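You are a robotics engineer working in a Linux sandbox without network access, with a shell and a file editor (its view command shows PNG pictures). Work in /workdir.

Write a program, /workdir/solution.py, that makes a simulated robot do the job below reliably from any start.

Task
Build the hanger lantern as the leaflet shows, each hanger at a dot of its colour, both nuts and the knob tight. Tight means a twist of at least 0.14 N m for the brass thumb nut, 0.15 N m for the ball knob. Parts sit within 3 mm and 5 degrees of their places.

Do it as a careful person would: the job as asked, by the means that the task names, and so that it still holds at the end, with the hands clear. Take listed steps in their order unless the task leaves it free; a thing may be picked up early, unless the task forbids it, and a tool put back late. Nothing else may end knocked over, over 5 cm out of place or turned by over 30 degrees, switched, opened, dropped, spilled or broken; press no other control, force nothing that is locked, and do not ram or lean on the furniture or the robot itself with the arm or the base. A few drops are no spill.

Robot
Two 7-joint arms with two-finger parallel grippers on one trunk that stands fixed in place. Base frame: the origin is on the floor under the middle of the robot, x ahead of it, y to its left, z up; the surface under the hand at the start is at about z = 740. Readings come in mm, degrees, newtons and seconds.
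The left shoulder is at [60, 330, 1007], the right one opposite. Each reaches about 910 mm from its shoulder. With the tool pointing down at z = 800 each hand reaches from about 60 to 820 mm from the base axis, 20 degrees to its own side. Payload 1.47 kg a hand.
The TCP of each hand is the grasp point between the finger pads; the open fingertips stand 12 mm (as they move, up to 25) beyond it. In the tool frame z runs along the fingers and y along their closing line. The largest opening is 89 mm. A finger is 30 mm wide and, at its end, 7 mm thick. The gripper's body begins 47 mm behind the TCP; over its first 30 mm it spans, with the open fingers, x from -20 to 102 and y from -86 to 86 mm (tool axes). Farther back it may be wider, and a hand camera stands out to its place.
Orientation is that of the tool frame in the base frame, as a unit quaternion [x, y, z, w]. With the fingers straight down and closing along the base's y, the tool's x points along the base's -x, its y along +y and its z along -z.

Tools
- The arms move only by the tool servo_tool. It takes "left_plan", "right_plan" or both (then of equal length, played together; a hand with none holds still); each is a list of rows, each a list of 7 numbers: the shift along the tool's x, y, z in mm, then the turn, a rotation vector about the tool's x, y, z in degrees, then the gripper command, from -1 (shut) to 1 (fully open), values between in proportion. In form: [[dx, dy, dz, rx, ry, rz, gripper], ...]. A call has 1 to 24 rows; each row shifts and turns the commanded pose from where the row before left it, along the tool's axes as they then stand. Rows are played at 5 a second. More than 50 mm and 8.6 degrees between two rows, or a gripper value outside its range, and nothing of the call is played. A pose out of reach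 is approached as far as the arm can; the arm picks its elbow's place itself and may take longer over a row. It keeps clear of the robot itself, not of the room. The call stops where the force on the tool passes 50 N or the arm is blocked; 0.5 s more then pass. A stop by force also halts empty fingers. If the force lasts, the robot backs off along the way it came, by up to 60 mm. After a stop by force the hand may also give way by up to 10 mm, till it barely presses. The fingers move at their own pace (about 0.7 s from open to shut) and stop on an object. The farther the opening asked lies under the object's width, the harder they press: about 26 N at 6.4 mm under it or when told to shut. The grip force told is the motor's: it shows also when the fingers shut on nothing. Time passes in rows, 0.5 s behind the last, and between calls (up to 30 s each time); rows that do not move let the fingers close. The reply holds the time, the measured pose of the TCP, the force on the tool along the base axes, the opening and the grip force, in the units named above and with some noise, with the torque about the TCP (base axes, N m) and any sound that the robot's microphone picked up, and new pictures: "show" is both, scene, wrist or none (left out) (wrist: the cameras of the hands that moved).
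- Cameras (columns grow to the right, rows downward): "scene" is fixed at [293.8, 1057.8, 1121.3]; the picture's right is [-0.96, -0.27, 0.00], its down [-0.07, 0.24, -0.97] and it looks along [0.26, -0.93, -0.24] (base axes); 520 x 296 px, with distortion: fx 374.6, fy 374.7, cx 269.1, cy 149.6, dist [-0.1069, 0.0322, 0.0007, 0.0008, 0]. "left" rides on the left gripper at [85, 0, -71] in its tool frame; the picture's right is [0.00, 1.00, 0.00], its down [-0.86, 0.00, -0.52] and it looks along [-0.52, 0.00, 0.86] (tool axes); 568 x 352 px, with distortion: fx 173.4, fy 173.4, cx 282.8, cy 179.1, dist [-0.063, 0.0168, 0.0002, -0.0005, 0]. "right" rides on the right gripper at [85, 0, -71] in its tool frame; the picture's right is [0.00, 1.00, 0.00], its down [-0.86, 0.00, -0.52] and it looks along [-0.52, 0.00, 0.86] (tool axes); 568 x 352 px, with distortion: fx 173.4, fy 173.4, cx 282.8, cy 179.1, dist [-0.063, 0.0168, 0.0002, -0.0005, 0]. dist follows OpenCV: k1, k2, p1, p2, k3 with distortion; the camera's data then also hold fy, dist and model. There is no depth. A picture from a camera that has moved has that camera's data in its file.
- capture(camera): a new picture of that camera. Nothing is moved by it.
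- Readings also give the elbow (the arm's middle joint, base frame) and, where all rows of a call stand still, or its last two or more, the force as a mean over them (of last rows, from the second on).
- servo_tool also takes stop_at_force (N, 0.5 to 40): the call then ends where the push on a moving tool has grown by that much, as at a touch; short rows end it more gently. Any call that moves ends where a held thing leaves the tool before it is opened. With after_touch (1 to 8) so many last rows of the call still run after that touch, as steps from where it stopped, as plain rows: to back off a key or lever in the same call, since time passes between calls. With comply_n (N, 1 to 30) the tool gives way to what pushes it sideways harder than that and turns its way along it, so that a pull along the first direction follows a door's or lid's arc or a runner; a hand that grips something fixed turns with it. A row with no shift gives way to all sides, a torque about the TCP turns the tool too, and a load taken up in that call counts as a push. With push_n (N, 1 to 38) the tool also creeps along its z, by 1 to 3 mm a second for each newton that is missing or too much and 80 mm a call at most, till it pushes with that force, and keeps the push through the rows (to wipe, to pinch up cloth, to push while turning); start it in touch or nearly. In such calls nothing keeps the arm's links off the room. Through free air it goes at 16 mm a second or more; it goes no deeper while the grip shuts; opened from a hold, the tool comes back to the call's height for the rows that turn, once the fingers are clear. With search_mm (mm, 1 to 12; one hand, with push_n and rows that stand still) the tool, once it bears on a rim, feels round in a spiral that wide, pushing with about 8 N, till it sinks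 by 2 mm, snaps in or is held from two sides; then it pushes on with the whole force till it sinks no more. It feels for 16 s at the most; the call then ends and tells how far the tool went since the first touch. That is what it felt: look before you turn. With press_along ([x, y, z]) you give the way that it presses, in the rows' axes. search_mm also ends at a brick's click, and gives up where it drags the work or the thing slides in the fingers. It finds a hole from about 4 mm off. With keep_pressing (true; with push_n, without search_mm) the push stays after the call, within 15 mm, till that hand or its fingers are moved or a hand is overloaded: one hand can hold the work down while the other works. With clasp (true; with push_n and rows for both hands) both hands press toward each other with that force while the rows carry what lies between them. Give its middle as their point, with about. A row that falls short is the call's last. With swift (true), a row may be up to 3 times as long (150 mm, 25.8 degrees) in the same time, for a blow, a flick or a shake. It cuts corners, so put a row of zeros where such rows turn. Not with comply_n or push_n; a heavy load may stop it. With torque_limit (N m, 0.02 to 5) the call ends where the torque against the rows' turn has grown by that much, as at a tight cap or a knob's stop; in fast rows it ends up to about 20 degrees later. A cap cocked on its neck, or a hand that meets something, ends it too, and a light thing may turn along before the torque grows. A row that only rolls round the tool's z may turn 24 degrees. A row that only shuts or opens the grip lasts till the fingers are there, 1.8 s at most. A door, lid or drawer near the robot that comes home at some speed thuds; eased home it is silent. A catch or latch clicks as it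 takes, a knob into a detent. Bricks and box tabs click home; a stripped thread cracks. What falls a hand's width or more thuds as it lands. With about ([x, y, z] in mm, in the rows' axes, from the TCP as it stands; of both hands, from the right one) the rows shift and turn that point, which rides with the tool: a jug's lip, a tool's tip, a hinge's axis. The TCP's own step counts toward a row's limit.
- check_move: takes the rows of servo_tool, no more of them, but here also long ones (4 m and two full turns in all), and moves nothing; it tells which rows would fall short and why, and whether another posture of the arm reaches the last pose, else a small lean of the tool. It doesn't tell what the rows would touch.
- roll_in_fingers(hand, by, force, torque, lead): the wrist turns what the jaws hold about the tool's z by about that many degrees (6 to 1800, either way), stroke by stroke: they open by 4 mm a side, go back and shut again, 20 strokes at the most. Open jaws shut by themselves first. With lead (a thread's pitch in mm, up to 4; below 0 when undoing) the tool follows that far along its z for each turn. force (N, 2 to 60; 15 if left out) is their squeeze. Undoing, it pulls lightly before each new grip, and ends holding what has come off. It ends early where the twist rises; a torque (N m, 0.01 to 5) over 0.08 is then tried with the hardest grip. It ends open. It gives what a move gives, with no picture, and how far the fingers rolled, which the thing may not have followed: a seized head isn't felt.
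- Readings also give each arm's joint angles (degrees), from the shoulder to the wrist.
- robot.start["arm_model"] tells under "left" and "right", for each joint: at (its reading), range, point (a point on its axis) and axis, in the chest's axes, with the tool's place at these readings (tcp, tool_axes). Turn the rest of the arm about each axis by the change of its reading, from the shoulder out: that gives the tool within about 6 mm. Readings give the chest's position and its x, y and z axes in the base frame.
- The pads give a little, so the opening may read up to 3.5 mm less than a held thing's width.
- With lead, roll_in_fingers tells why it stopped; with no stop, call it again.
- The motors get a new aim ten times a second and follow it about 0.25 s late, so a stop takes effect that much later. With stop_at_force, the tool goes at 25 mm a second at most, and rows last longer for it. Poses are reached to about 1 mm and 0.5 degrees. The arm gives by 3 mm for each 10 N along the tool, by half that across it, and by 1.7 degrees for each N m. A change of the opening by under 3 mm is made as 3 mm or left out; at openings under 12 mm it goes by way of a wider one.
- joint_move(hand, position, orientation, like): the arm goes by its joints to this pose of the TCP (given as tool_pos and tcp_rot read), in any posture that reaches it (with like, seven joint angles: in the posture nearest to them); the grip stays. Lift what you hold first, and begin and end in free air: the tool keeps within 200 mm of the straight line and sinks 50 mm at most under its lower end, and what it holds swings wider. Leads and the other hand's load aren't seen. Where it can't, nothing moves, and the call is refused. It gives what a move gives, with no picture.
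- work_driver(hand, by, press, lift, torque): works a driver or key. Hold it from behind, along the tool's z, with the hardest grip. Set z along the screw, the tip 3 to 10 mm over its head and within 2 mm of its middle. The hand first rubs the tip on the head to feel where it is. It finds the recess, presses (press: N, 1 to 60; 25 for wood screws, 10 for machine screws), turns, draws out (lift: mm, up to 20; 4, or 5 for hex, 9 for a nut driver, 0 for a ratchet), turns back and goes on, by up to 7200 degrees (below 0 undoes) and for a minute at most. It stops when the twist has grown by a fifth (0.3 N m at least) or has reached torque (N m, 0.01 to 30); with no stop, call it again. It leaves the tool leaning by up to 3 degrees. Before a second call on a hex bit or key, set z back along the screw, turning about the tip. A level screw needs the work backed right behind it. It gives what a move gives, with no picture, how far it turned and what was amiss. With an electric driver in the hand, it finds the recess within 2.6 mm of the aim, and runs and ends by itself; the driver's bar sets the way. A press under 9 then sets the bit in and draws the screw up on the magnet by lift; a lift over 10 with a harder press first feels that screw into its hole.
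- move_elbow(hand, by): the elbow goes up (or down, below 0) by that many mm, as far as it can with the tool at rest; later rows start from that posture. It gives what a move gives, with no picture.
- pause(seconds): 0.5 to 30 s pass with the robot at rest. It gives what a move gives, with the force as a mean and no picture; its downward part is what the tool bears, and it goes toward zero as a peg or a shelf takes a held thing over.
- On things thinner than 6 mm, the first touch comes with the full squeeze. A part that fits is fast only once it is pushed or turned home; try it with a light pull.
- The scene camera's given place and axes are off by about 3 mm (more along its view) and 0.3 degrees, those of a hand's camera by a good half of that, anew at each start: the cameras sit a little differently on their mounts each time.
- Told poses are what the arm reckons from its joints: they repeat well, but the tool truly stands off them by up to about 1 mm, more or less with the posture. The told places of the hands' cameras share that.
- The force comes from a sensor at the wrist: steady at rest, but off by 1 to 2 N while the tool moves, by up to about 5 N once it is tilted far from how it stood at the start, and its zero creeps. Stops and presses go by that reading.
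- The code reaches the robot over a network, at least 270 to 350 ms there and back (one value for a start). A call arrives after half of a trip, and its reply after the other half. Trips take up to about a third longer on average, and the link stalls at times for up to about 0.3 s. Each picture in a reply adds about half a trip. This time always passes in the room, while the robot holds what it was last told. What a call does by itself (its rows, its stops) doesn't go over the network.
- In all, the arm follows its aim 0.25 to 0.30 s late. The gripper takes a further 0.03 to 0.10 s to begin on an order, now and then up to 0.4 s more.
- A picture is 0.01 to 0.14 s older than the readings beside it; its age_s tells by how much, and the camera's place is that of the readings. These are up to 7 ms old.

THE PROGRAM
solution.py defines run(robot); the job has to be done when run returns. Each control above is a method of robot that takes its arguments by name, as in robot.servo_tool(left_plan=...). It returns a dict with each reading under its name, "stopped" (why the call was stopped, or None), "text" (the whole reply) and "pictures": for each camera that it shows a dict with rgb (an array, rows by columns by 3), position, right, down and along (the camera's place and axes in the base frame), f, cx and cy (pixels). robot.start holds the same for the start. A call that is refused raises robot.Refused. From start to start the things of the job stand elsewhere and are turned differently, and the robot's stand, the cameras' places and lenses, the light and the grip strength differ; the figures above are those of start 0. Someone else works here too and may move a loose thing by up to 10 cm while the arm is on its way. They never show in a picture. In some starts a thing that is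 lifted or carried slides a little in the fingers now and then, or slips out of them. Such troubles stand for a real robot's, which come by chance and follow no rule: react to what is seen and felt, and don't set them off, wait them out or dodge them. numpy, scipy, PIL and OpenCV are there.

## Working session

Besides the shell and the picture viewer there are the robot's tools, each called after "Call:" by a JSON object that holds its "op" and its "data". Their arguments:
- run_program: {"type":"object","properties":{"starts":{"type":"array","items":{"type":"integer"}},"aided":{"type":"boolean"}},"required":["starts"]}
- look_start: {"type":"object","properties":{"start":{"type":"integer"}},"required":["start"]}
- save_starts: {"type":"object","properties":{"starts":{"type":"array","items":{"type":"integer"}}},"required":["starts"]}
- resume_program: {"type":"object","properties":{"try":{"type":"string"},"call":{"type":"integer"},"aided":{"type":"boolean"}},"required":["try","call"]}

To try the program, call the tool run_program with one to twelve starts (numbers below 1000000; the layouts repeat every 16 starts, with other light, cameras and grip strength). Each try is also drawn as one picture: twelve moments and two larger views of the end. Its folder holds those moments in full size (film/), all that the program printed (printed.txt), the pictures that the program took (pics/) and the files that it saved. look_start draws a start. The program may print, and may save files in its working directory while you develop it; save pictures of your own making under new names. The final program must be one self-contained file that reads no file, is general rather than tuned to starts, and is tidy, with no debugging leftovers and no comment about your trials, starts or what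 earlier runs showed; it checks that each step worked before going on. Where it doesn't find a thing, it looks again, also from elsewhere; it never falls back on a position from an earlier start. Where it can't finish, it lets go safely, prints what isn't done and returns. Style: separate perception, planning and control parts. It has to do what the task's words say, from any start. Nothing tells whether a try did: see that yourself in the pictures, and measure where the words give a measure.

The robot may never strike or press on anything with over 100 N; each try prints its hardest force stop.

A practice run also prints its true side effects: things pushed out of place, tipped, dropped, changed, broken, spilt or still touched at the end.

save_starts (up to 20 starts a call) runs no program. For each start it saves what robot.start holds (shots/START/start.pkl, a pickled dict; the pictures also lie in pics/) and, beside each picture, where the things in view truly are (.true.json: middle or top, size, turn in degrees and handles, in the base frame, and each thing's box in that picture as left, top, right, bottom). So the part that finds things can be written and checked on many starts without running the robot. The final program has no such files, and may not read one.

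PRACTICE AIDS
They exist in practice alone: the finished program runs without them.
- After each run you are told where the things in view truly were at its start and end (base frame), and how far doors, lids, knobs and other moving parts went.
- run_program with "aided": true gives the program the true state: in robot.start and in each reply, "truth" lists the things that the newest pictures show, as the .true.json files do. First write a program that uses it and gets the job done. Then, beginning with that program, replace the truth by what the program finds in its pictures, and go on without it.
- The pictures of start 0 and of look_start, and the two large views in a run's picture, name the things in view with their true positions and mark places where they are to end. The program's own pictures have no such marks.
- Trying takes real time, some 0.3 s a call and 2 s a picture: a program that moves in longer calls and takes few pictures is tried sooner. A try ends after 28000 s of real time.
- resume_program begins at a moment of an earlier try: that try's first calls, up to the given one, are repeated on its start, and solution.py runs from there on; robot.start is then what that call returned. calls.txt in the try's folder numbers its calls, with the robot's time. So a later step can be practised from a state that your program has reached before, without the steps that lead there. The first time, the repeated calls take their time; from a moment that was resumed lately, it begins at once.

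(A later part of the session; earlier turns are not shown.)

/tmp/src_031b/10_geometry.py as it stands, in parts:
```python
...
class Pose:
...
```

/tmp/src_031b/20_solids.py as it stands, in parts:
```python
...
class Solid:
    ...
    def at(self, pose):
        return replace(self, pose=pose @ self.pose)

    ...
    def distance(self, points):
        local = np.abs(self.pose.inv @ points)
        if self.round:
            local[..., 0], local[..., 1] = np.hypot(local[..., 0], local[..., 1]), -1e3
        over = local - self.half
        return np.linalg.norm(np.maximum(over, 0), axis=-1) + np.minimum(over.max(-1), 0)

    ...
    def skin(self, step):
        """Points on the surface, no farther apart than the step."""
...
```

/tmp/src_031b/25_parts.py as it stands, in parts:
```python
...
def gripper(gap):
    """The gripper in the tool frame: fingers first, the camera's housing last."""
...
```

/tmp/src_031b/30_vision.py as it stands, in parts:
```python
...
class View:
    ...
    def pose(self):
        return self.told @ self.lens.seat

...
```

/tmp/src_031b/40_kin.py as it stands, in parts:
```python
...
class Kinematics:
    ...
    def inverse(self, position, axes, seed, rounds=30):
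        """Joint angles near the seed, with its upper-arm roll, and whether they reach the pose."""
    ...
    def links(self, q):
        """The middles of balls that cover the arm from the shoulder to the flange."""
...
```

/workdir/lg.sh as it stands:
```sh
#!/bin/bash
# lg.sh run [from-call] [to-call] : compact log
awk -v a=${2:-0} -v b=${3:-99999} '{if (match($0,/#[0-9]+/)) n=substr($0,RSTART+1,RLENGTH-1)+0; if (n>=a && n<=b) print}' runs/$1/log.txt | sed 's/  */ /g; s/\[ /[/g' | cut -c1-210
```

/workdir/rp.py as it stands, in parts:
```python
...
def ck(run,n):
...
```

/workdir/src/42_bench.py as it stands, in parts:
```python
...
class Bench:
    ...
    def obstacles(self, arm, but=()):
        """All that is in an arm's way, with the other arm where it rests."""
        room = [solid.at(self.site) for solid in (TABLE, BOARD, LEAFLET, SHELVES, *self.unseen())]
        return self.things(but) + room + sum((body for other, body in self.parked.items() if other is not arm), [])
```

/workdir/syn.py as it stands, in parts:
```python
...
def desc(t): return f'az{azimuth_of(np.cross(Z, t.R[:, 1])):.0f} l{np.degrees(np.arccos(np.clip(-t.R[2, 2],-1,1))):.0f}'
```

Call:
{"op": "run_program", "data": {"starts": [64,67,78,71,72,66,70,74,79,68,75,77], "aided": true}}

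```text
start 64: the program ran to its end; ended at 1420 s after 659 calls; force stops 0; side effects: none; picture: runs/032_start64/film.png
truly, at the start (base frame, mm): battery candle middle [425.0, 74.0, 799.0], turned -23.0 degrees; frosted sleeve middle [667.0, 210.0, 816.0], turned -90.0 degrees; wooden bead middle [405.0, 138.0, 757.0], turned 82.0 degrees; wooden bead middle [381.0, 244.0, 757.0], turned -171.0 degrees; slotted disc middle [434.0, 399.0, 790.0], turned -18.0 degrees; yellow hanger middle [453.0, -220.0, 877.0], turned 0.0 degrees; teal hanger middle [453.0, -275.0, 877.0], turned 0.0 degrees; yellow hanger middle [453.0, -330.0, 877.0], turned 0.0 degrees; teal hanger middle [453.0, -385.0, 877.0], turned 0.0 degrees; yellow hanger middle [593.0, -220.0, 877.0], turned 0.0 degrees; teal hanger middle [593.0, -275.0, 877.0], turned 0.0 degrees; yellow hanger middle [593.0, -330.0, 877.0], turned 0.0 degrees; teal hanger middle [593.0, -385.0, 877.0], turned 0.0 degrees; tin lid middle [642.0, 353.0, 766.0], turned -90.0 degrees; brass thumb nut middle [506.0, 222.0, 755.0], turned 137.0 degrees; brass thumb nut middle [464.0, 144.0, 755.0], turned -61.0 degrees
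truly, at the end (base frame, mm): battery candle middle [567.0, 5.0, 815.0], turned 97.0 degrees; frosted sleeve middle [567.0, 4.0, 838.0], turned -105.0 degrees; wooden bead middle [567.0, 52.0, 963.0], turned 174.0 degrees; slotted disc middle [568.0, 5.0, 1004.0], turned -90.0 degrees; yellow hanger middle [526.0, 104.0, 878.0], turned 113.0 degrees; teal hanger middle [608.0, 105.0, 878.0], turned 68.0 degrees; yellow hanger middle [609.0, -94.0, 878.0], turned -67.0 degrees; teal hanger middle [527.0, -94.0, 878.0], turned -112.0 degrees; yellow hanger middle [469.0, -36.0, 878.0], turned -157.0 degrees; teal hanger middle [667.0, -35.0, 878.0], turned -22.0 degrees; yellow hanger middle [667.0, 47.0, 878.0], turned 23.0 degrees; teal hanger middle [469.0, 45.0, 878.0], turned 158.0 degrees; tin lid middle [568.0, 5.0, 1010.0], turned -120.0 degrees; ball knob middle [568.0, 5.0, 1042.0], turned 68.0 degrees
The lantern is built.
END #658 1420s real 2587

start 67: the program ran to its end; ended at 1566 s after 760 calls; force stops 0; side effects: none; picture: runs/032_start67/film.png
truly, at the start (base frame, mm): battery candle middle [433.0, 162.0, 799.0], turned 88.0 degrees; frosted sleeve middle [682.0, 208.0, 816.0], turned -11.0 degrees; wooden bead middle [427.0, 98.0, 757.0], turned -170.0 degrees; wooden bead middle [380.0, 246.0, 757.0], turned 83.0 degrees; slotted disc middle [437.0, 391.0, 790.0], turned -141.0 degrees; yellow hanger middle [453.0, -220.0, 877.0], turned 0.0 degrees; teal hanger middle [453.0, -275.0, 877.0], turned 0.0 degrees; yellow hanger middle [453.0, -330.0, 877.0], turned 0.0 degrees; teal hanger middle [453.0, -385.0, 877.0], turned 0.0 degrees; yellow hanger middle [593.0, -220.0, 877.0], turned 0.0 degrees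; teal hanger middle [593.0, -275.0, 877.0], turned 0.0 degrees; yellow hanger middle [593.0, -330.0, 877.0], turned 0.0 degrees; teal hanger middle [593.0, -385.0, 877.0], turned 0.0 degrees; tin lid middle [642.0, 353.0, 766.0], turned -90.0 degrees; brass thumb nut middle [500.0, 241.0, 755.0], turned -166.0 degrees; brass thumb nut middle [552.0, 175.0, 755.0], turned -90.0 degrees
truly, at the end (base frame, mm): battery candle middle [568.0, 5.0, 815.0], turned 29.0 degrees; frosted sleeve middle [569.0, 5.0, 838.0], turned -24.0 degrees; slotted disc middle [569.0, 5.0, 1004.0], turned 91.0 degrees; yellow hanger middle [526.0, 103.0, 878.0], turned 114.0 degrees; teal hanger middle [608.0, 105.0, 878.0], turned 69.0 degrees; yellow hanger middle [612.0, -93.0, 878.0], turned -66.0 degrees; teal hanger middle [530.0, -95.0, 878.0], turned -111.0 degrees; yellow hanger middle [471.0, -38.0, 878.0], turned -156.0 degrees; teal hanger middle [669.0, -34.0, 878.0], turned -21.0 degrees; yellow hanger middle [667.0, 48.0, 878.0], turned 24.0 degrees; teal hanger middle [469.0, 44.0, 878.0], turned 159.0 degrees; tin lid middle [569.0, 5.0, 1010.0], turned -119.0 degrees; ball knob middle [569.0, 5.0, 1042.0], turned 159.0 degrees
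Trying again, as the nut slipped out of the fingers.
Trying again, as the knob is not in its place.
Trying again, as the knob slipped out of the fingers.
The lantern is built.
END #759 1566s real 2771

start 78: the program ran to its end; ended at 1501 s after 699 calls; force stops 0; side effects: none; picture: runs/032_start78/film.png
truly, at the start (base frame, mm): battery candle middle [400.0, 256.0, 799.0], turned -139.0 degrees; frosted sleeve middle [667.0, 310.0, 816.0], turned -90.0 degrees; wooden bead middle [413.0, 361.0, 757.0], turned 107.0 degrees; wooden bead middle [439.0, 173.0, 757.0], turned -84.0 degrees; slotted disc middle [449.0, 487.0, 790.0], turned 76.0 degrees; yellow hanger middle [453.0, -120.0, 877.0], turned 0.0 degrees; teal hanger middle [453.0, -175.0, 877.0], turned 0.0 degrees; yellow hanger middle [453.0, -230.0, 877.0], turned 0.0 degrees; teal hanger middle [453.0, -285.0, 877.0], turned 0.0 degrees; yellow hanger middle [593.0, -120.0, 877.0], turned 0.0 degrees; teal hanger middle [593.0, -175.0, 877.0], turned 0.0 degrees; yellow hanger middle [593.0, -230.0, 877.0], turned 0.0 degrees; teal hanger middle [593.0, -285.0, 877.0], turned 0.0 degrees; tin lid middle [642.0, 453.0, 766.0], turned -90.0 degrees; brass thumb nut middle [517.0, 291.0, 755.0], turned -1.0 degrees; brass thumb nut middle [552.0, 275.0, 755.0], turned -90.0 degrees
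truly, at the end (base frame, mm): frosted sleeve middle [568.0, 104.0, 838.0], turned -28.0 degrees; wooden bead middle [566.0, 151.0, 963.0], turned 100.0 degrees; slotted disc middle [568.0, 105.0, 1004.0], turned 92.0 degrees; yellow hanger middle [523.0, 202.0, 877.0], turned 115.0 degrees; teal hanger middle [605.0, 205.0, 878.0], turned 70.0 degrees; yellow hanger middle [612.0, 7.0, 878.0], turned -65.0 degrees; teal hanger middle [530.0, 4.0, 878.0], turned -110.0 degrees; yellow hanger middle [470.0, 60.0, 878.0], turned -155.0 degrees; teal hanger middle [668.0, 67.0, 878.0], turned -20.0 degrees; yellow hanger middle [665.0, 149.0, 878.0], turned 24.0 degrees; teal hanger middle [467.0, 142.0, 878.0], turned 159.0 degrees; tin lid middle [567.0, 105.0, 1010.0], turned -133.0 degrees; ball knob middle [568.0, 105.0, 1042.0], turned -140.0 degrees; primer spray can middle [230.0, -610.0, 1311.0], turned 180.0 degrees; lantern base middle [568.0, 105.0, 870.0], turned -88.0 degrees
Trying again, as the bead is no longer where it was.
The lantern is built.
END #699 1501s real 2618

start 71: the program ran to its end; ended at 1318 s after 340 calls; force stops 0; side effects: none; picture: runs/032_start71/film.png
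truly, at the start (base frame, mm): battery candle middle [401.0, 221.0, 799.0], turned 81.0 degrees; frosted sleeve middle [667.0, 310.0, 816.0], turned -90.0 degrees; wooden bead middle [444.0, 295.0, 757.0], turned -121.0 degrees; wooden bead middle [449.0, 157.0, 757.0], turned 114.0 degrees; slotted disc middle [467.0, 453.0, 790.0], turned -90.0 degrees; yellow hanger middle [453.0, -120.0, 877.0], turned 0.0 degrees; teal hanger middle [453.0, -175.0, 877.0], turned 0.0 degrees; yellow hanger middle [453.0, -230.0, 877.0], turned 0.0 degrees; teal hanger middle [453.0, -285.0, 877.0], turned 0.0 degrees; yellow hanger middle [593.0, -120.0, 877.0], turned 0.0 degrees; teal hanger middle [593.0, -175.0, 877.0], turned 0.0 degrees; yellow hanger middle [593.0, -230.0, 877.0], turned 0.0 degrees; teal hanger middle [593.0, -285.0, 877.0], turned 0.0 degrees; tin lid middle [642.0, 453.0, 766.0], turned -90.0 degrees; brass thumb nut middle [530.0, 352.0, 755.0], turned 6.0 degrees; brass thumb nut middle [552.0, 275.0, 755.0], turned -90.0 degrees
truly, at the end (base frame, mm): frosted sleeve middle [567.0, 104.0, 838.0], turned -29.0 degrees; wooden bead middle [444.0, 295.0, 757.0], turned -121.0 degrees; wooden bead middle [449.0, 157.0, 757.0], turned 114.0 degrees; slotted disc middle [468.0, 453.0, 790.0], turned -90.0 degrees; yellow hanger middle [453.0, -120.0, 877.0], turned 0.0 degrees; teal hanger middle [453.0, -175.0, 877.0], turned 0.0 degrees; yellow hanger middle [453.0, -230.0, 877.0], turned 0.0 degrees; teal hanger middle [453.0, -285.0, 877.0], turned 0.0 degrees; yellow hanger middle [593.0, -120.0, 877.0], turned 0.0 degrees; teal hanger middle [593.0, -175.0, 877.0], turned 0.0 degrees; yellow hanger middle [593.0, -230.0, 877.0], turned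 0.0 degrees; teal hanger middle [593.0, -285.0, 877.0], turned 0.0 degrees; tin lid middle [643.0, 453.0, 766.0], turned -90.0 degrees; brass thumb nut middle [530.0, 352.0, 755.0], turned 6.0 degrees; brass thumb nut middle [553.0, 275.0, 755.0], turned -90.0 degrees; ball knob middle [600.0, 305.0, 764.0], turned -90.0 degrees
Trying again, as no arm reaches there clear of other things.
Trying again, as no arm reaches there clear of other things.
Traceback (most recent call last):
  File "solution.py", line 2321, in run
  File "solution.py", line 1997, in build
<run_path>.Trouble: the work does not get on
Stopped, as the work does not get on. Not done: 2 x bead not fitted, 1 x disc not fitted, 2 x nut not fitted, 4 x yellow hanger not fitted, 4 x teal hanger not fitted, 1 x lid not fitted, 1 x knob not
END #340 1318s real 1833

start 72: the program ran to its end; ended at 1495 s after 707 calls; force stops 0; side effects: none; picture: runs/032_start72/film.png
truly, at the start (base frame, mm): battery candle middle [419.0, 196.0, 799.0], turned 118.0 degrees; frosted sleeve middle [667.0, 310.0, 816.0], turned -90.0 degrees; wooden bead middle [456.0, 317.0, 757.0], turned 129.0 degrees; wooden bead middle [359.0, 284.0, 750.0], turned -89.0 degrees; slotted disc middle [467.0, 453.0, 790.0], turned -90.0 degrees; yellow hanger middle [453.0, -120.0, 877.0], turned 0.0 degrees; teal hanger middle [453.0, -175.0, 877.0], turned 0.0 degrees; yellow hanger middle [453.0, -230.0, 877.0], turned 0.0 degrees; teal hanger middle [453.0, -285.0, 877.0], turned 0.0 degrees; yellow hanger middle [593.0, -120.0, 877.0], turned 0.0 degrees; teal hanger middle [593.0, -175.0, 877.0], turned 0.0 degrees; yellow hanger middle [593.0, -230.0, 877.0], turned 0.0 degrees; teal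 hanger middle [593.0, -285.0, 877.0], turned 0.0 degrees; tin lid middle [642.0, 453.0, 766.0], turned -90.0 degrees; brass thumb nut middle [552.0, 330.0, 755.0], turned -90.0 degrees; brass thumb nut middle [575.0, 271.0, 755.0], turned -63.0 degrees
truly, at the end (base frame, mm): frosted sleeve middle [569.0, 105.0, 838.0], turned -28.0 degrees; wooden bead middle [568.0, 152.0, 963.0], turned 164.0 degrees; slotted disc middle [569.0, 106.0, 1004.0], turned -88.0 degrees; yellow hanger middle [525.0, 203.0, 878.0], turned 115.0 degrees; teal hanger middle [607.0, 206.0, 878.0], turned 69.0 degrees; yellow hanger middle [614.0, 8.0, 878.0], turned -66.0 degrees; teal hanger middle [532.0, 5.0, 878.0], turned -111.0 degrees; yellow hanger middle [472.0, 61.0, 878.0], turned -156.0 degrees; teal hanger middle [670.0, 68.0, 877.0], turned -20.0 degrees; yellow hanger middle [667.0, 150.0, 878.0], turned 24.0 degrees; teal hanger middle [469.0, 143.0, 878.0], turned 159.0 degrees; tin lid middle [570.0, 105.0, 1010.0], turned -133.0 degrees; ball knob middle [569.0, 106.0, 1042.0], turned -43.0 degrees; primer spray can middle [230.0, -610.0, 1311.0], turned 180.0 degrees; lantern base middle [569.0, 106.0, 870.0], turned -88.0 degrees
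The lantern is built.
END #707 1494s real 2620

start 66: the program ran to its end; ended at 1432 s after 687 calls; force stops 0; side effects: none; picture: runs/032_start66/film.png
truly, at the start (base frame, mm): battery candle middle [439.0, 295.0, 799.0], turned -178.0 degrees; frosted sleeve middle [707.0, 233.0, 816.0], turned 88.0 degrees; wooden bead middle [489.0, 195.0, 757.0], turned -24.0 degrees; wooden bead middle [437.0, 164.0, 757.0], turned -97.0 degrees; slotted disc middle [488.0, 476.0, 790.0], turned -153.0 degrees; yellow hanger middle [503.0, -170.0, 877.0], turned 0.0 degrees; teal hanger middle [503.0, -225.0, 877.0], turned 0.0 degrees; yellow hanger middle [503.0, -280.0, 877.0], turned 0.0 degrees; teal hanger middle [503.0, -335.0, 877.0], turned 0.0 degrees; yellow hanger middle [643.0, -170.0, 877.0], turned 0.0 degrees; teal hanger middle [643.0, -225.0, 877.0], turned 0.0 degrees; yellow hanger middle [643.0, -280.0, 877.0], turned 0.0 degrees; teal hanger middle [643.0, -335.0, 877.0], turned 0.0 degrees; tin lid middle [715.0, 396.0, 766.0], turned 178.0 degrees; brass thumb nut middle [583.0, 306.0, 755.0], turned 113.0 degrees; brass thumb nut middle [542.0, 185.0, 755.0], turned -79.0 degrees
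truly, at the end (base frame, mm): frosted sleeve middle [617.0, 55.0, 838.0], turned 74.0 degrees; slotted disc middle [617.0, 55.0, 1004.0], turned 91.0 degrees; yellow hanger middle [574.0, 153.0, 878.0], turned 113.0 degrees; teal hanger middle [656.0, 155.0, 878.0], turned 68.0 degrees; yellow hanger middle [660.0, -43.0, 878.0], turned -67.0 degrees; teal hanger middle [578.0, -45.0, 878.0], turned -112.0 degrees; yellow hanger middle [519.0, 12.0, 878.0], turned -157.0 degrees; teal hanger middle [717.0, 16.0, 878.0], turned -22.0 degrees; yellow hanger middle [715.0, 98.0, 878.0], turned 23.0 degrees; teal hanger middle [518.0, 94.0, 878.0], turned 158.0 degrees; tin lid middle [617.0, 55.0, 1010.0], turned 150.0 degrees; ball knob middle [617.0, 55.0, 1042.0], turned 128.0 degrees; primer spray can middle [280.0, -660.0, 1311.0], turned 180.0 degrees
The lantern is built.
END #687 1431s real 2619

start 70: the program ran to its end; ended at 1912 s after 848 calls; force stops 0; side effects: none; picture: runs/032_start70/film.png
truly, at the start (base frame, mm): battery candle middle [515.0, 142.0, 799.0], turned -136.0 degrees; frosted sleeve middle [767.0, 160.0, 816.0], turned -90.0 degrees; wooden bead middle [852.0, 120.0, 750.0], turned -94.0 degrees; wooden bead middle [505.0, 58.0, 757.0], turned 160.0 degrees; slotted disc middle [546.0, 316.0, 790.0], turned -90.0 degrees; yellow hanger middle [553.0, -270.0, 877.0], turned 0.0 degrees; teal hanger middle [553.0, -325.0, 877.0], turned 0.0 degrees; yellow hanger middle [553.0, -380.0, 877.0], turned 0.0 degrees; teal hanger middle [553.0, -435.0, 877.0], turned 0.0 degrees; yellow hanger middle [693.0, -270.0, 877.0], turned 0.0 degrees; teal hanger middle [693.0, -325.0, 877.0], turned 0.0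 degrees; yellow hanger middle [693.0, -380.0, 877.0], turned 0.0 degrees; teal hanger middle [693.0, -435.0, 877.0], turned 0.0 degrees; tin lid middle [742.0, 303.0, 766.0], turned -90.0 degrees; brass thumb nut middle [583.0, 193.0, 755.0], turned -160.0 degrees; brass thumb nut middle [609.0, 75.0, 755.0], turned 177.0 degrees
truly, at the end (base frame, mm): frosted sleeve middle [670.0, -47.0, 838.0], turned -73.0 degrees; slotted disc middle [670.0, -46.0, 1004.0], turned -88.0 degrees; yellow hanger middle [625.0, 51.0, 878.0], turned 115.0 degrees; teal hanger middle [707.0, 54.0, 878.0], turned 70.0 degrees; yellow hanger middle [715.0, -144.0, 878.0], turned -65.0 degrees; teal hanger middle [633.0, -146.0, 878.0], turned -110.0 degrees; yellow hanger middle [573.0, -91.0, 878.0], turned -155.0 degrees; teal hanger middle [770.0, -83.0, 878.0], turned -20.0 degrees; yellow hanger middle [767.0, -1.0, 877.0], turned 25.0 degrees; teal hanger middle [569.0, -9.0, 878.0], turned 160.0 degrees; tin lid middle [670.0, -46.0, 1010.0], turned -118.0 degrees; ball knob middle [670.0, -46.0, 1042.0], turned -129.0 degrees
Trying again, as the bead does not go into its seat.
Trying again, as the nut is no longer where it was.
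The lantern is built.
END #847 1912s real 3618

start 74: the program ran to its end; ended at 1537 s after 702 calls; force stops 0; side effects: none; picture: runs/032_start74/film.png
truly, at the start (base frame, mm): battery candle middle [394.0, 144.0, 799.0], turned -47.0 degrees; frosted sleeve middle [678.0, 147.0, 816.0], turned 88.0 degrees; wooden bead middle [425.0, 35.0, 757.0], turned 104.0 degrees; wooden bead middle [491.0, 95.0, 757.0], turned 29.0 degrees; slotted disc middle [433.0, 326.0, 790.0], turned -124.0 degrees; yellow hanger middle [453.0, -270.0, 877.0], turned 0.0 degrees; teal hanger middle [453.0, -325.0, 877.0], turned 0.0 degrees; yellow hanger middle [453.0, -380.0, 877.0], turned 0.0 degrees; teal hanger middle [453.0, -435.0, 877.0], turned 0.0 degrees; yellow hanger middle [593.0, -270.0, 877.0], turned 0.0 degrees; teal hanger middle [593.0, -325.0, 877.0], turned 0.0 degrees; yellow hanger middle [593.0, -380.0, 877.0], turned 0.0 degrees; teal hanger middle [593.0, -435.0, 877.0], turned 0.0 degrees; tin lid middle [665.0, 331.0, 766.0], turned 89.0 degrees; brass thumb nut middle [490.0, 192.0, 755.0], turned -98.0 degrees; brass thumb nut middle [562.0, 115.0, 755.0], turned 77.0 degrees
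truly, at the end (base frame, mm): frosted sleeve middle [570.0, -46.0, 838.0], turned 85.0 degrees; slotted disc middle [570.0, -47.0, 1004.0], turned -95.0 degrees; yellow hanger middle [537.0, 55.0, 878.0], turned 108.0 degrees; teal hanger middle [619.0, 49.0, 877.0], turned 63.0 degrees; yellow hanger middle [603.0, -148.0, 878.0], turned -72.0 degrees; teal hanger middle [521.0, -142.0, 878.0], turned -117.0 degrees; yellow hanger middle [468.0, -80.0, 878.0], turned -162.0 degrees; teal hanger middle [666.0, -95.0, 878.0], turned -27.0 degrees; yellow hanger middle [672.0, -13.0, 878.0], turned 18.0 degrees; teal hanger middle [475.0, 2.0, 878.0], turned 153.0 degrees; tin lid middle [571.0, -46.0, 1010.0], turned 40.0 degrees; ball knob middle [570.0, -47.0, 1042.0], turned 163.0 degrees
Trying again, as the knob is no longer where it was.
The lantern is built.
END #702 1537s real 2750

start 79: the program ran to its end; ended at 1404 s after 666 calls; force stops 0; side effects: none; picture: runs/032_start79/film.png
truly, at the start (base frame, mm): battery candle middle [423.0, 5.0, 799.0], turned 89.0 degrees; frosted sleeve middle [671.0, 142.0, 816.0], turned -78.0 degrees; wooden bead middle [452.0, 114.0, 757.0], turned -158.0 degrees; wooden bead middle [432.0, 169.0, 757.0], turned -169.0 degrees; slotted disc middle [435.0, 351.0, 790.0], turned -6.0 degrees; yellow hanger middle [453.0, -270.0, 877.0], turned 0.0 degrees; teal hanger middle [453.0, -325.0, 877.0], turned 0.0 degrees; yellow hanger middle [453.0, -380.0, 877.0], turned 0.0 degrees; teal hanger middle [453.0, -435.0, 877.0], turned 0.0 degrees; yellow hanger middle [593.0, -270.0, 877.0], turned 0.0 degrees; teal hanger middle [593.0, -325.0, 877.0], turned 0.0 degrees; yellow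 hanger middle [593.0, -380.0, 877.0], turned 0.0 degrees; teal hanger middle [593.0, -435.0, 877.0], turned 0.0 degrees; tin lid middle [642.0, 303.0, 766.0], turned -90.0 degrees; brass thumb nut middle [507.0, 142.0, 755.0], turned 57.0 degrees; brass thumb nut middle [552.0, 125.0, 755.0], turned -90.0 degrees
truly, at the end (base frame, mm): frosted sleeve middle [569.0, -45.0, 838.0], turned -76.0 degrees; slotted disc middle [569.0, -45.0, 1004.0], turned -89.0 degrees; yellow hanger middle [525.0, 53.0, 878.0], turned 115.0 degrees; teal hanger middle [607.0, 55.0, 878.0], turned 69.0 degrees; yellow hanger middle [613.0, -143.0, 878.0], turned -66.0 degrees; teal hanger middle [531.0, -145.0, 878.0], turned -111.0 degrees; yellow hanger middle [472.0, -89.0, 878.0], turned -156.0 degrees; teal hanger middle [669.0, -83.0, 878.0], turned -20.0 degrees; yellow hanger middle [667.0, -1.0, 878.0], turned 24.0 degrees; teal hanger middle [469.0, -7.0, 878.0], turned 159.0 degrees; tin lid middle [570.0, -44.0, 1010.0], turned -116.0 degrees; ball knob middle [569.0, -45.0, 1042.0], turned -63.0 degrees
The lantern is built.
END #666 1404s real 2586

start 68: the program ran to its end; ended at 2609 s after 1115 calls; force stops 0; side effects: none; picture: runs/032_start68/film.png
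truly, at the start (base frame, mm): battery candle middle [518.0, 336.0, 799.0], turned 83.0 degrees; frosted sleeve middle [820.0, 299.0, 816.0], turned 79.0 degrees; wooden bead middle [571.0, 351.0, 757.0], turned -70.0 degrees; wooden bead middle [502.0, 199.0, 757.0], turned 101.0 degrees; slotted disc middle [567.0, 453.0, 790.0], turned -90.0 degrees; yellow hanger middle [553.0, -120.0, 877.0], turned 0.0 degrees; teal hanger middle [553.0, -175.0, 877.0], turned 0.0 degrees; yellow hanger middle [553.0, -230.0, 877.0], turned 0.0 degrees; teal hanger middle [553.0, -285.0, 877.0], turned 0.0 degrees; yellow hanger middle [693.0, -120.0, 877.0], turned 0.0 degrees; teal hanger middle [693.0, -175.0, 877.0], turned 0.0 degrees; yellow hanger middle [693.0, -230.0, 877.0], turned 0.0 degrees; teal hanger middle [693.0, -285.0, 877.0], turned 0.0 degrees; tin lid middle [742.0, 453.0, 766.0], turned -90.0 degrees; brass thumb nut middle [638.0, 314.0, 755.0], turned 170.0 degrees; brass thumb nut middle [564.0, 254.0, 755.0], turned -76.0 degrees
truly, at the end (base frame, mm): frosted sleeve middle [670.0, 106.0, 838.0], turned 69.0 degrees; slotted disc middle [670.0, 105.0, 1004.0], turned -88.0 degrees; yellow hanger middle [624.0, 203.0, 878.0], turned 115.0 degrees; teal hanger middle [707.0, 206.0, 878.0], turned 70.0 degrees; yellow hanger middle [715.0, 9.0, 877.0], turned -65.0 degrees; teal hanger middle [633.0, 5.0, 878.0], turned -110.0 degrees; yellow hanger middle [573.0, 60.0, 878.0], turned -155.0 degrees; teal hanger middle [771.0, 69.0, 878.0], turned -20.0 degrees; yellow hanger middle [767.0, 152.0, 878.0], turned 25.0 degrees; teal hanger middle [569.0, 142.0, 878.0], turned 160.0 degrees; tin lid middle [670.0, 105.0, 1010.0], turned -118.0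 degrees; ball knob middle [708.0, 282.0, 763.0], turned -163.0 degrees; primer spray can middle [330.0, -610.0, 1311.0], turned 180.0 degrees; black spray paint can middle [230.0, -630.0, 1311.0], turned -165.0 degrees; mug middle [310.0, -620.0, 895.0], turned 20.0 degrees
Trying again, as the knob slipped out of the fingers.
Trying again, as the knob slipped out of the fingers.
Traceback (most recent call last):
  File "solution.py", line 2321, in run
  File "solution.py", line 1997, in build
<run_path>.Trouble: the work does not get on
Stopped, as the work does not get on. Not done: 1 x knob not fitted.
END #1109 2609s real 3849

start 75: the program ran to its end; ended at 2034 s after 914 calls; force stops 0; side effects: none; picture: runs/032_start75/film.png
truly, at the start (base frame, mm): battery candle middle [527.0, 310.0, 799.0], turned -90.0 degrees; frosted sleeve middle [767.0, 310.0, 816.0], turned -90.0 degrees; wooden bead middle [479.0, 186.0, 757.0], turned 28.0 degrees; wooden bead middle [535.0, 254.0, 757.0], turned -66.0 degrees; slotted disc middle [519.0, 494.0, 789.0], turned -39.0 degrees; yellow hanger middle [553.0, -120.0, 877.0], turned 0.0 degrees; teal hanger middle [553.0, -175.0, 877.0], turned 0.0 degrees; yellow hanger middle [553.0, -230.0, 877.0], turned 0.0 degrees; teal hanger middle [553.0, -285.0, 877.0], turned 0.0 degrees; yellow hanger middle [693.0, -120.0, 877.0], turned 0.0 degrees; teal hanger middle [693.0, -175.0, 877.0], turned 0.0 degrees; yellow hanger middle [693.0, -230.0, 877.0], turned 0.0 degrees; teal hanger middle [693.0, -285.0, 877.0], turned 0.0 degrees; tin lid middle [742.0, 453.0, 766.0], turned -90.0 degrees; brass thumb nut middle [590.0, 337.0, 755.0], turned -65.0 degrees; brass thumb nut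 middle [652.0, 275.0, 755.0], turned -90.0 degrees
truly, at the end (base frame, mm): frosted sleeve middle [669.0, 105.0, 838.0], turned -88.0 degrees; slotted disc middle [668.0, 105.0, 1004.0], turned -89.0 degrees; yellow hanger middle [625.0, 203.0, 878.0], turned 114.0 degrees; teal hanger middle [707.0, 205.0, 878.0], turned 69.0 degrees; yellow hanger middle [713.0, 7.0, 878.0], turned -66.0 degrees; teal hanger middle [631.0, 5.0, 878.0], turned -111.0 degrees; yellow hanger middle [571.0, 61.0, 878.0], turned -156.0 degrees; teal hanger middle [769.0, 67.0, 878.0], turned -21.0 degrees; yellow hanger middle [766.0, 149.0, 878.0], turned 24.0 degrees; teal hanger middle [569.0, 143.0, 878.0], turned 159.0 degrees; tin lid middle [669.0, 104.0, 1010.0], turned -118.0 degrees; ball knob middle [668.0, 105.0, 1042.0], turned -89.0 degrees; primer spray can middle [330.0, -610.0, 1311.0], turned 180.0 degrees; black spray paint can middle [230.0, -630.0, 1311.0], turned -165.0 degrees; mug middle [310.0, -620.0, 895.0], turned 20.0 degrees
Trying again, as the teal hanger slipped out of the fingers.
DROP knob 120
Trying again, as the knob slipped out of the fingers.
DROP knob 220
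Trying again, as the knob slipped out of the fingers.
Trying again, as the left arm did not get through (stopped (left hand): the held thing left the tool; the commanded pose is now the measured one).
The lantern is built.
END #914 2034s real 3622

start 77: the program ran to its end; ended at 2200 s after 982 calls; force stops 0; side effects: none; picture: runs/032_start77/film.png
truly, at the start (base frame, mm): battery candle middle [526.0, 277.0, 799.0], turned -134.0 degrees; frosted sleeve middle [767.0, 310.0, 816.0], turned -90.0 degrees; wooden bead middle [606.0, 345.0, 757.0], turned -175.0 degrees; wooden bead middle [629.0, 272.0, 757.0], turned 4.0 degrees; slotted disc middle [535.0, 543.0, 789.0], turned 117.0 degrees; yellow hanger middle [553.0, -120.0, 877.0], turned 0.0 degrees; teal hanger middle [553.0, -175.0, 877.0], turned 0.0 degrees; yellow hanger middle [553.0, -230.0, 877.0], turned 0.0 degrees; teal hanger middle [553.0, -285.0, 877.0], turned 0.0 degrees; yellow hanger middle [693.0, -120.0, 877.0], turned 0.0 degrees; teal hanger middle [693.0, -175.0, 877.0], turned 0.0 degrees; yellow hanger middle [693.0, -230.0, 877.0], turned 0.0 degrees; teal hanger middle [693.0, -285.0, 877.0], turned 0.0 degrees; tin lid middle [742.0, 453.0, 766.0], turned -90.0 degrees; brass thumb nut middle [652.0, 330.0, 755.0], turned -90.0 degrees; brass thumb nut middle [587.0, 220.0, 755.0], turned -72.0 degrees
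truly, at the end (base frame, mm): frosted sleeve middle [668.0, 105.0, 839.0], turned -88.0 degrees; slotted disc middle [668.0, 105.0, 1004.0], turned 91.0 degrees; yellow hanger middle [624.0, 203.0, 878.0], turned 114.0 degrees; teal hanger middle [706.0, 206.0, 877.0], turned 69.0 degrees; yellow hanger middle [712.0, 8.0, 878.0], turned -66.0 degrees; teal hanger middle [631.0, 5.0, 878.0], turned -110.0 degrees; yellow hanger middle [571.0, 61.0, 878.0], turned -155.0 degrees; teal hanger middle [768.0, 67.0, 878.0], turned -21.0 degrees; yellow hanger middle [766.0, 149.0, 878.0], turned 24.0 degrees; teal hanger middle [568.0, 143.0, 878.0], turned 159.0 degrees; tin lid middle [668.0, 106.0, 1010.0], turned -118.0 degrees; ball knob middle [668.0, 105.0, 1042.0], turned -109.0 degrees; mug middle [310.0, -620.0, 895.0], turned 20.0 degrees
Trying again, as the nut slipped out of the fingers.
Trying again, as the teal hanger slipped out of the fingers.
DROP knob 120
Trying again, as the knob slipped out of the fingers.
DROP knob 220
Trying again, as the knob slipped out of the fingers.
The lantern is built.
END #982 2200s real 3847
```

```bash
cd /workdir; ./lg.sh 032_start71 0 75 | grep -v "^ #" | head -110
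```

```text
 SEARCH wood 36 1 [580. 40. 749.] (220, 220) 0.8s 
 0.50 [567.1 105.6 746.7] y0.0 t0.0
 CAL [-1.7 0. -2.6] [-0.03, 0.15, 0.11] [567.3 104.6 749.1] y0.0 t0.0
 DOTS ['yellow', 'teal']
 SEARCH pale 1 4 [557.2 354.6 749.1] (250, 320) 1.5s 
 0.62 [667.2 309.3 750.2] y-0.0 t0.0
 SEARCH cream 1 4 [557.2 354.6 749.1] (250, 320) 1.4s 
 0.55 [401.3 220.2 747.4] y-0.0 t0.0
 SEARCH pale 1 4 [557.2 354.6 749.1] (250, 320) 1.6s 
 0.58 [643.5 453.2 749.9] y-0.0 t1.0
 SEARCH wood 28 4 [557.2 354.6 749.1] (250, 320) 2.7s 
 0.60 [468.1 452.6 757. ] y-0.0 t0.3
 SEARCH teal 1 4 [557.2 354.6 749.1] (250, 320) 1.0s 
 0.57 [599.5 304.6 750.2] y0.0 t0.0
 SEARCH brass 1 4 [557.2 354.6 749.1] (250, 320) 2.1s 
 0.49 [530.6 351.4 748.4] y0.0 t0.0 
 0.44 [553.2 274.1 747.8] y0.0 t0.0
 SEARCH wood 20 4 [557.2 354.6 749.1] (250, 320) 9.4s 
 0.45 [449. 156.5 748.3] y-0.0 t0.0 
 0.45 [444.4 294.6 748.9] y0.0 t0.0
 CAL [-1. 0. 1.7] [0.2, -0.02, 0.11] [567.9 104.2 748.9] y0.0 t0.1
 SEARCH yellow 1 4 [507.4 -205.4 749.1] (170, 140) 2.3s 
 0.57 [414.5 -119.8 752.2] y-0.2 t1.0 
 0.55 [554. -120.4 752.1] y-0.0 t1.1 
 0.47 [554.7 -231. 751.9] y0.1 t0.9 
 0.45 [415.4 -231.4 751.8] y0.3 t0.6
 SEARCH teal 1 4 [507.4 -205.4 749.1] (170, 140) 1.5s 
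 0.56 [554.2 -175.6 751.9] y0.4 t1.1 
 0.56 [415.4 -175.9 752. ] y0.1 t0.6 
 0.52 [413.5 -286. 752.8] y-0.0 t1.2 
 0.52 [554.8 -286.4 751.7] y0.3 t0.8
== #29 78s add candle
 - #29 78s inspect candle [401.3 220.2 747.4] y-0.0 t0.0 False
 SEARCH cream 1 2 [401.3 220.2 749.1] 30 0.2s 
 0.51 [400.6 220.5 748.5] y-0.0 t0.0
 - #34 86s take candle
 measure candle [401. 220.7 747.6] y0.0 t0.0 d [0.4 0.2 -0.9] like 0.61
 truth battery candle [401.0, 221.0, 799.0] 81.0 0 [749.0, 849.0]
 hold [-39.1 0. 64.1] d [-0.4 0. -0.2] rot [0. -0.3 0. ] sup 0.71 world [401.1 220.6 785.3] y0.1 t0.2
 truth battery candle [401.0, 221.0, 837.0] 81.0 0 [787.0, 887.0]
 - #42 108s bring
 PLAN left az0 l45 c18 [32, -1, 0, 145, -102, 22, 126] 0.3s
 hold [-39.2 -0. 64. ] d [-0.5 -0. -0.3] rot [0. -0.4 0.1] sup 0.69 world [487.5 104.2 791. ] y-74.9 t0.0
 truth battery candle [488.0, 104.0, 843.0] 6.0 0 [792.0, 893.0]
 lantern [566.9 104.7 749.6] y0.0 t0.1 top [567.4 104.8 989.6] play [0. 0.] 0.0 sup 0.71
 hold [-39.1 -0.1 64.1] d [-0.3 -0.1 -0.1] rot [0. -0.3 0.1] sup 0.70 world [566.5 104.6 783.5] y-74.9 t0.1
 truth battery candle [567.0, 105.0, 835.0] 6.0 0 [785.0, 885.0]
 lantern [567.4 104.6 749.7] y-0.0 t0.1 top [567.2 104.9 989.7] play [0. 0.] 0.0 sup 0.75
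 - #46 116s lower
 HEIGHT -2.3
 - #50 126s confirm candle 0
 lantern [567.4 104.4 748.7] y-0.0 t0.1 top [566.9 104.7 988.7] play [0. 0.] 0.0 sup 0.68
 measure candle [568.1 104. 763.6] y-75.0 t0.1 d [0.7 -0.5 -1.1] like 0.62
 truth battery candle [568.0, 105.0, 815.0] 6.0 0 [765.0, 865.0]
== #51 126s add sleeve
 - #51 126s inspect sleeve [667.2 309.3 750.2] y-0.0 t0.0 False
 SEARCH pale 1 2 [667.2 309.3 749.1] 30 0.2s 
 0.61 [667.5 309.7 749.1] y0.0 t0.0
 - #57 138s take sleeve
 measure sleeve [667.9 309.3 748.4] y0.0 t0.0 d [0.3 -0.4 -0.7] like 0.63
 truth frosted sleeve [667.0, 310.0, 816.0] -90.0 0 [749.0, 884.0]
 hold [-109.1 -0.1 42.2] d [0.4 -0.1 0.1] rot [0. 0.1 0. ] sup 0.76 world [667.8 309.5 787. ] y0.1 t0.1
 truth frosted sleeve [667.0, 310.0, 854.0] -90.0 0 [787.0, 922.0]
 - #66 159s bring
 PLAN left az-0 l78 c34 [44, -19, 0, 154, -117, 50, 140] 0.6s
 hold [-109.1 -0. 42.1] d [0.4 -0. 0. ] rot [0. 0.1 0. ] sup 0.75 world [486.9 104.3 891. ] y60.2 t0.1
 truth frosted sleeve [487.0, 104.0, 959.0] -30.0 0 [891.0, 1026.0]
 lantern [567.6 105.4 749.2] y-0.0 t0.1 top [567.3 105.4 989.2] play [0. 0.] 0.0 sup 0.40
 hold [-109. -0.1 42.2] d [0.5 -0.1 0.2] rot [0. 0.2 0. ] sup 0.74 world [567.3 104.4 891.8] y60.2 t0.1
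 truth frosted sleeve [567.0, 105.0, 960.0] -30.0 0 [892.0, 1027.0]
 lantern [567.4 104.9 749.2] y-0.1 t0.0 top [567.3 104.7 989.2] play [0. 0.] 0.0 sup 0.36
 hold [-109.1 0. 42.2] d [0.4 0. 0.1] rot [0. 0.1 -0. ] sup 0.72 world [566.7 104. 784.5] y60.2 t0.1
 truth frosted sleeve [567.0, 104.0, 852.0] -30.0 0 [785.0, 920.0]
 lantern [567.3 104. 748.6] y0.5 t0.1 top [567.3 104.3 988.6] play [0. 0.] 0.0 sup 0.40
 - #73 180s lower
 HEIGHT 0.2
```

```bash
cd /workdir && ./lg.sh 032_start71 76 140 | grep -v "^ #.*look\|lantern" | head -90; ls runs/032_start71/*.pkl | head -30 | xargs -n1 basename | tr '\n' ' '
```

```text
 #76 186s play3 l p[548.9 103.4 886.3] e[-0. -0.6 -0. ] F[-0.6 -0.4 -0.7] Tz0.10 gap61.9
 #77 189s play7 l p[485.2 103.8 900.2] e[-0.2 0.4 0.2] F[-0.2 -0.4 -0.8] Tz0.10 gap61.9
 - #77 189s confirm sleeve 0
 measure sleeve [567.3 103.7 770.7] y60.4 t0.1 d [-0.8 -0.5 0.2] like 0.65
 truth frosted sleeve [567.0, 104.0, 838.0] -29.0 0 [771.0, 906.0]
== #78 189s add bead
 - #78 189s inspect bead [449. 156.5 748.3] y-0.0 t0.0 False
 #79 191s play1 l p[485.4 103.6 900.2] e[0. 0.2 0.2] F[-0.1 -0.4 -0.7] Tz0.09 gap35.3
 #80 194s jm l p[392.7 104.6 816.8] e[0.1 -0.4 0.2] F[0.1 -0.1 -0.4] Tz0.03 gap35.3 q [52, 15, 1, 130, -44, 64, 86]
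 #82 200s jm l p[435.9 113. 843.9] e[0.1 0.3 0.5] F[0.2 -0.3 -0.5] Tz0.03 gap35.3 q [32, 2, 6, 140, -44, 38, -152]
 SEARCH wood 20 2 [449. 156.5 749.1] 30 0.6s 
 0.51 [448.6 156.7 749.2] y0.0 t0.0
 - #83 200s take bead
 #84 207s jm l p[448.6 156.6 821.5] e[-0. -0.1 0.3] F[-0.1 -0.1 -0.1] Tz0.01 gap35.3 q [26, 6, -2, 137, 0, 37, -21]
 measure bead [449.1 156.6 749.4] y0.0 t0.0 d [0.5 -0.1 0.2] like 0.46
 truth wooden bead [449.0, 157.0, 757.0] 114.0 0 [749.0, 765.0]
 #86 209s play1 l p[449.2 156.7 821.5] e[0.1 0.1 0.1] F[0. -0.2 -0.2] Tz0.01 gap35.3
 #87 212s TOUCH10 l p[448.7 156.5 785.1] e[-0.4 -0.1 0.2] F[0.2 0.2 0.8] Tz0.02 gap35.3
 #88 213s play4 l p[449.6 156.6 822. ] e[0.5 -0. 0.6] F[0. -0.1 -0.6] Tz0.01 gap35.3
Trying again, as the left hand touched something on its way.
== #88 213s add bead
 - #88 213s inspect bead [449.1 156.6 749.4] y0.0 t0.0 False
 #89 216s jm l p[429.5 156.7 854.6] e[-0. -0.6 0.4] F[-0.1 0. -0.4] Tz-0.01 gap35.3 q [30, 1, 2, 136, -24, 49, -23]
 #91 220s jm l p[446.3 127.9 851.8] e[-0. -0. -0.] F[0.1 -0.2 -0.1] Tz0.03 gap35.3 q [29, -1, 4, 142, -34, 33, -146]
 SEARCH wood 20 2 [449.1 156.6 749.1] 30 0.7s 
 0.47 [448.8 156.7 749.6] y0.0 t0.0
 - #92 220s take bead
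 #93 226s jm l p[449.1 157. 821.4] e[0.3 0.3 -0.2] F[-0.1 -0.3 -0.2] Tz0.01 gap35.3 q [25, 6, -1, 137, 0, 37, -21]
 measure bead [449.3 156.1 749.8] y0.0 t0.0 d [0.5 -0.6 0.2] like 0.47
 truth wooden bead [449.0, 157.0, 757.0] 114.0 0 [749.0, 765.0]
 #95 227s play1 l p[448.8 155.4 821.6] e[-0.5 -0.7 -0.2] F[-0.2 -0.5 -0.2] Tz0.02 gap35.3
 #96 230s TOUCH10 l p[448.8 155.4 785.4] e[-0.5 -0.7 0.1] F[0.1 -0.6 1. ] Tz0.00 gap35.0
 #97 232s play4 l p[449.1 155.5 821.6] e[-0.2 -0.6 -0.2] F[0. -0.2 -0.4] Tz0.00 gap35.3
Trying again, as the left hand touched something on its way.
== #97 232s add bead
 - #97 232s inspect bead [449.3 156.1 749.8] y0.0 t0.0 False
 #98 234s jm l p[449. 158.8 856.9] e[-0.3 -0.8 0.3] F[-0.1 -0.1 -0.4] Tz0.00 gap35.3 q [27, 6, 3, 128, -17, 55, -49]
 #100 238s jm l p[436.2 111.9 845.2] e[0.2 -0.3 0.3] F[0.1 0.1 -0.1] Tz0.00 gap35.3 q [28, 2, 11, 140, -44, 39, -152]
 SEARCH wood 20 2 [449.3 156.1 749.1] 30 4.6s 
 0.45 [448.8 156.6 749.6] y-0.0 t0.0
 SEARCH wood 20 2 [449.3 156.1 740.1] 140 6.1s
 SEARCH wood 20 2 [449.3 156.1 749.1] 140 4.3s 
 0.45 [448.8 156.6 749.6] y-0.0 t0.0
 SEARCH wood 20 2 [449.3 156.1 776.5] 140 4.6s
 #102 260s jm l p[453.7 114.1 876.3] e[0.1 -0.1 0.5] F[-0.2 -0.2 -0.4] Tz-0.01 gap35.3 q [21, 14, 3, 113, 11, 69, -152]
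 SEARCH wood 20 1 [397.3 104.6 740.1] 130 0.1s
 SEARCH wood 20 1 [397.3 104.6 749.1] 130 3.6s
 SEARCH wood 20 1 [397.3 104.6 776.5] 130 5.3s
 #104 272s jm l p[433.9 298. 875.5] e[-0.1 -0.1 -0.1] F[-0.2 -0.5 -0.3] Tz0.00 gap35.3 q [7, -1, -10, 133, 16, 62, -142]
 SEARCH wood 20 1 [397.2 254.6 740.1] 130 0.1s
 SEARCH wood 20 1 [397.2 254.6 749.1] 130 2.5s 
 0.39 [448.3 159. 753.1] y-0.0 t0.0
 #106 276s jm l p[547.8 311.7 876.1] e[0.6 0.1 0.5] F[-0.1 -0.4 -0.8] Tz0.01 gap35.3 q [-4, 11, -1, 119, 24, 54, -110]
 SEARCH wood 20 1 [547.2 254.6 740.1] 130 0.0s
 SEARCH wood 20 1 [547.2 254.6 749.1] 130 0.3s 
 0.49 [451.3 159.1 754.1] y-0.0 t0.0
 SEARCH wood 20 1 [547.2 254.6 776.5] 130 2.9s 
 0.35 [506.2 138.3 788.6] y64.2 t90.0
 #108 282s play1 l p[547.3 311.4 876.1] e[0.1 -0.2 0.5] F[-0.2 -0.4 -0.3] Tz0.01 gap0.0
 #109 285s jm l p[385.1 272.6 1132.3] e[0.2 0.2 0.3] F[0. 0. -0.2] Tz0.01 gap0.0 q [10, -36, 0, 124, 0, 81, 0]
 #110 289s jm r p[355.3 -278.7 1332.1] e[0.2 -0. -0.2] F[0.4 0. 0. ] Tz0.03 gap0.0 q [9, -20, 0, 75, 0, 115, 0]
 #111 292s jm r p[377.1 -11.6 875.3] e[-0.6 0.3 -0.3] F[0.1 0. 0.2] Tz0.02 gap0.0 q [49, 10, 3, 120, -19, 62, 133]
 SEARCH wood 20 1 [397.3 -65.4 740.1] 130 0.1s
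 SEARCH wood 20 1 [397.3 -65.4 749.1] 130 2.9s
 #113 298s jm r p[510.9 -21.8 875.2] e[0.4 0. -0.4] F[0.1 0.1 -0.3] Tz0.04 gap0.0 q [41, 21, 0, 107, -24, 55, 105]
 SEARCH wood 20 1 [547.3 -65.4 740.1] 130 0.0s
 SEARCH wood 20 1 [547.3 -65.4 749.1] 130 2.2s
 SEARCH wood 20 1 [547.3 -65.4 776.5] 130 2.0s
 #115 304s jm r p[511.2 -21.7 915.6] e[0.3 0.1 0.4] F[-0.1 -0.1 -0.2] Tz0.03 gap0.0 q [41, 18, 1, 105, -22, 60, 103]
 #116 307s jm r p[384.8 -273.2 1172.4] e[-0.1 -0.2 0.4] F[0.2 0.2 0.1] Tz0.03 gap0.0 q [10, -33, 0, 116, 0, 88, 0]
 #117 308s jm r p[385. -272.8 1131.8] e[0.1 0.2 -0.2] F[0.2 0.2 0.2] Tz0.02 gap0.0 q [10, -36, 0, 124, 0, 82, 0]
 #118 313s jm l p[446.5 375.6 875.8] e[-0.2 -0. -0.1] F[-0.1 -0.1 0. ] Tz0.00 gap0.0 q [-3, 4, 2, 126, -11, 66, 154]
 SEARCH wood 20 1 [397.1 404.6 740.1] 130 0.0s
 SEARCH wood 20 1 [397.1 404.6 749.1] 130 2.6s
 #120 318s jm l p[660.4 209.9 875.2] e[0. -0.6 -0.7] F[0. 0.3 -0.4] Tz0.01 gap0.0 q [16, 27, 0, 99, -23, 49, 81]
 SEARCH wood 20 1 [697.2 254.7 740.1] 130 2.7s
 SEARCH wood 20 1 [697.2 254.7 749.1] 130 2.4s
 SEARCH wood 20 1 [697.2 254.7 776.5] 130 0.2s
 #122 326s jm l p[566.4 350.7 876. ] e[-0.3 0.2 0. ] F[-0.1 -0.3 -0.2] Tz-0.01 gap0.0 q [6, 19, -1, 108, -19, 62, 125]
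 SEARCH wood 20 1 [547.1 404.6 740.1] 130 0.0s
 SEARCH wood 20 1 [547.1 404.6 749.1] 130 2.1s
 #124 331s jm l p[687.3 75.3 876.3] e[-0.4 -0.5 0.4] F[0.1 0.1 -0.1] Tz0.02 gap0.0 q [27, 38, -1, 82, -20, 51, 68]
 SEARCH wood 20 1 [737.3 104.7 740.1] 130 2.5s
 SEARCH wood 20 1 [737.3 104.7 749.1] 130 2.4s
 SEARCH wood 20 1 [737.3 104.7 776.5] 130 2.9s 
 0.36 [587.3 169. 788.5] y153.1 t90.0
 - #125 331s inspect bead [601.4 161.5 788.5] y153.1 t90.0 True
 #126 341s play1 l p[687.6 75.3 875.9] e[-0.1 0.6 -1.2] F[0. -0.1 -0.2] Tz0.01 gap36.1
 #127 345s jm l p[571.7 280.5 874.5] e[-0.5 -0. 0.1] F[0. -0.7 -0.3] Tz0.00 gap36.1 q [-8, 21, 2, 108, 33, 65, -39]
 #128 346s jm l p[571.2 220.8 864.6] e[0.4 0.3 0.2] F[-0.2 -0.6 -0.3] Tz0.00 gap36.1 q [0, 21, 1, 110, 36, 60, -35]
ck_0.pkl ck_136.pkl ck_146.pkl ck_164.pkl ck_172.pkl ck_240.pkl ck_257.pkl ck_268.pkl ck_29.pkl ck_291.pkl ck_309.pkl ck_322.pkl ck_51.pkl ck_78.pkl ck_88.pkl ck_97.pkl 
```

```bash
cd /workdir && ls runs/032_start71/ | grep -v pkl; ls runs/032_start71/film; grep -n "^8[4-8]\b\|^ *8[4-8][ :]" runs/032_start71/calls.txt | cut -c1-400; cat > t54.py <<'E'
from syn import *
j=ck('032_start71',88);h=j.left;print(h.aim.R.round(2),desc(h.aim),h.q)
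P=h.planner;b=j.bench
tool=Pose(V(448.7,156.5,785.1),h.aim.R);q=P.arm.inverse(tool.p,tool.R,h.q)[0]
print(P.arm.links(q).round(), P.arm.GIRTH)
sol=b.obstacles(P.arm)
for i,body in enumerate(gripper(35.3)):
    sk=body.at(tool).skin(3);d=[s.distance(sk).min() for s in sol];k=int(np.argmin(d));print(i,round(d[k],1),sol[k].pose.p.round(),sol[k].half.round())
E
python t54.py
```

```text
calls.txt
film
film.png
log.txt
pics
printed.txt
solution.py
00_0s.png
01_56s.png
02_86s.png
03_126s.png
04_185s.png
05_238s.png
06_345s.png
07_469s.png
08_691s.png
09_1026s.png
10_1142s.png
11_1318s.png
84:84 207.2 s joint_move
85:85 207.5 s capture
86:86 208.8 s servo_tool
87:87 211.7 s servo_tool
88:88 213.4 s servo_tool
[[ 0.71 -0.71 -0.  ]
 [-0.71 -0.71  0.  ]
 [-0.   -0.   -1.  ]] az-45 l0 [ 25.2   5.5  -1.2 137.1  -0.1  37.3 -21. ]
[[  85.  318. 1151.]
 [ 109.  306. 1295.]
 [ 157.  285. 1285.]
 [ 130.  226. 1285.]
 [ 217.  258. 1325.]
 [ 244.  246. 1276.]
 [ 271.  234. 1227.]
 [ 298.  223. 1178.]
 [ 325.  211. 1130.]
 [ 352.  199. 1081.]
 [ 379.  187. 1032.]
 [ 449.  156.  990.]] 60.0
0 1.4 [469. 105. 757.] [ 7. 52.  8.]
1 13.5 [469. 105. 757.] [ 7. 52.  8.]
2 30.4 [568. 104. 762.] [89. 89. 14.]
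3 44.4 [568. 104. 762.] [89. 89. 14.]
4 8.5 [449. 157. 757.] [10. 10.  3.]
5 19.3 [449. 157. 757.] [10. 10.  3.]
6 37.3 [449. 157. 757.] [6. 6. 8.]
7 50.6 [449. 157. 757.] [6. 6. 8.]
8 51.6 [568. 150. 865.] [ 6.  6. 89.]
9 100.7 [449. 157. 757.] [6. 6. 8.]
10 54.6 [568. 104. 838.] [29. 29. 68.]
11 17.4 [568. 104. 838.] [29. 29. 68.]
12 10.4 [568. 104. 838.] [29. 29. 68.]
```

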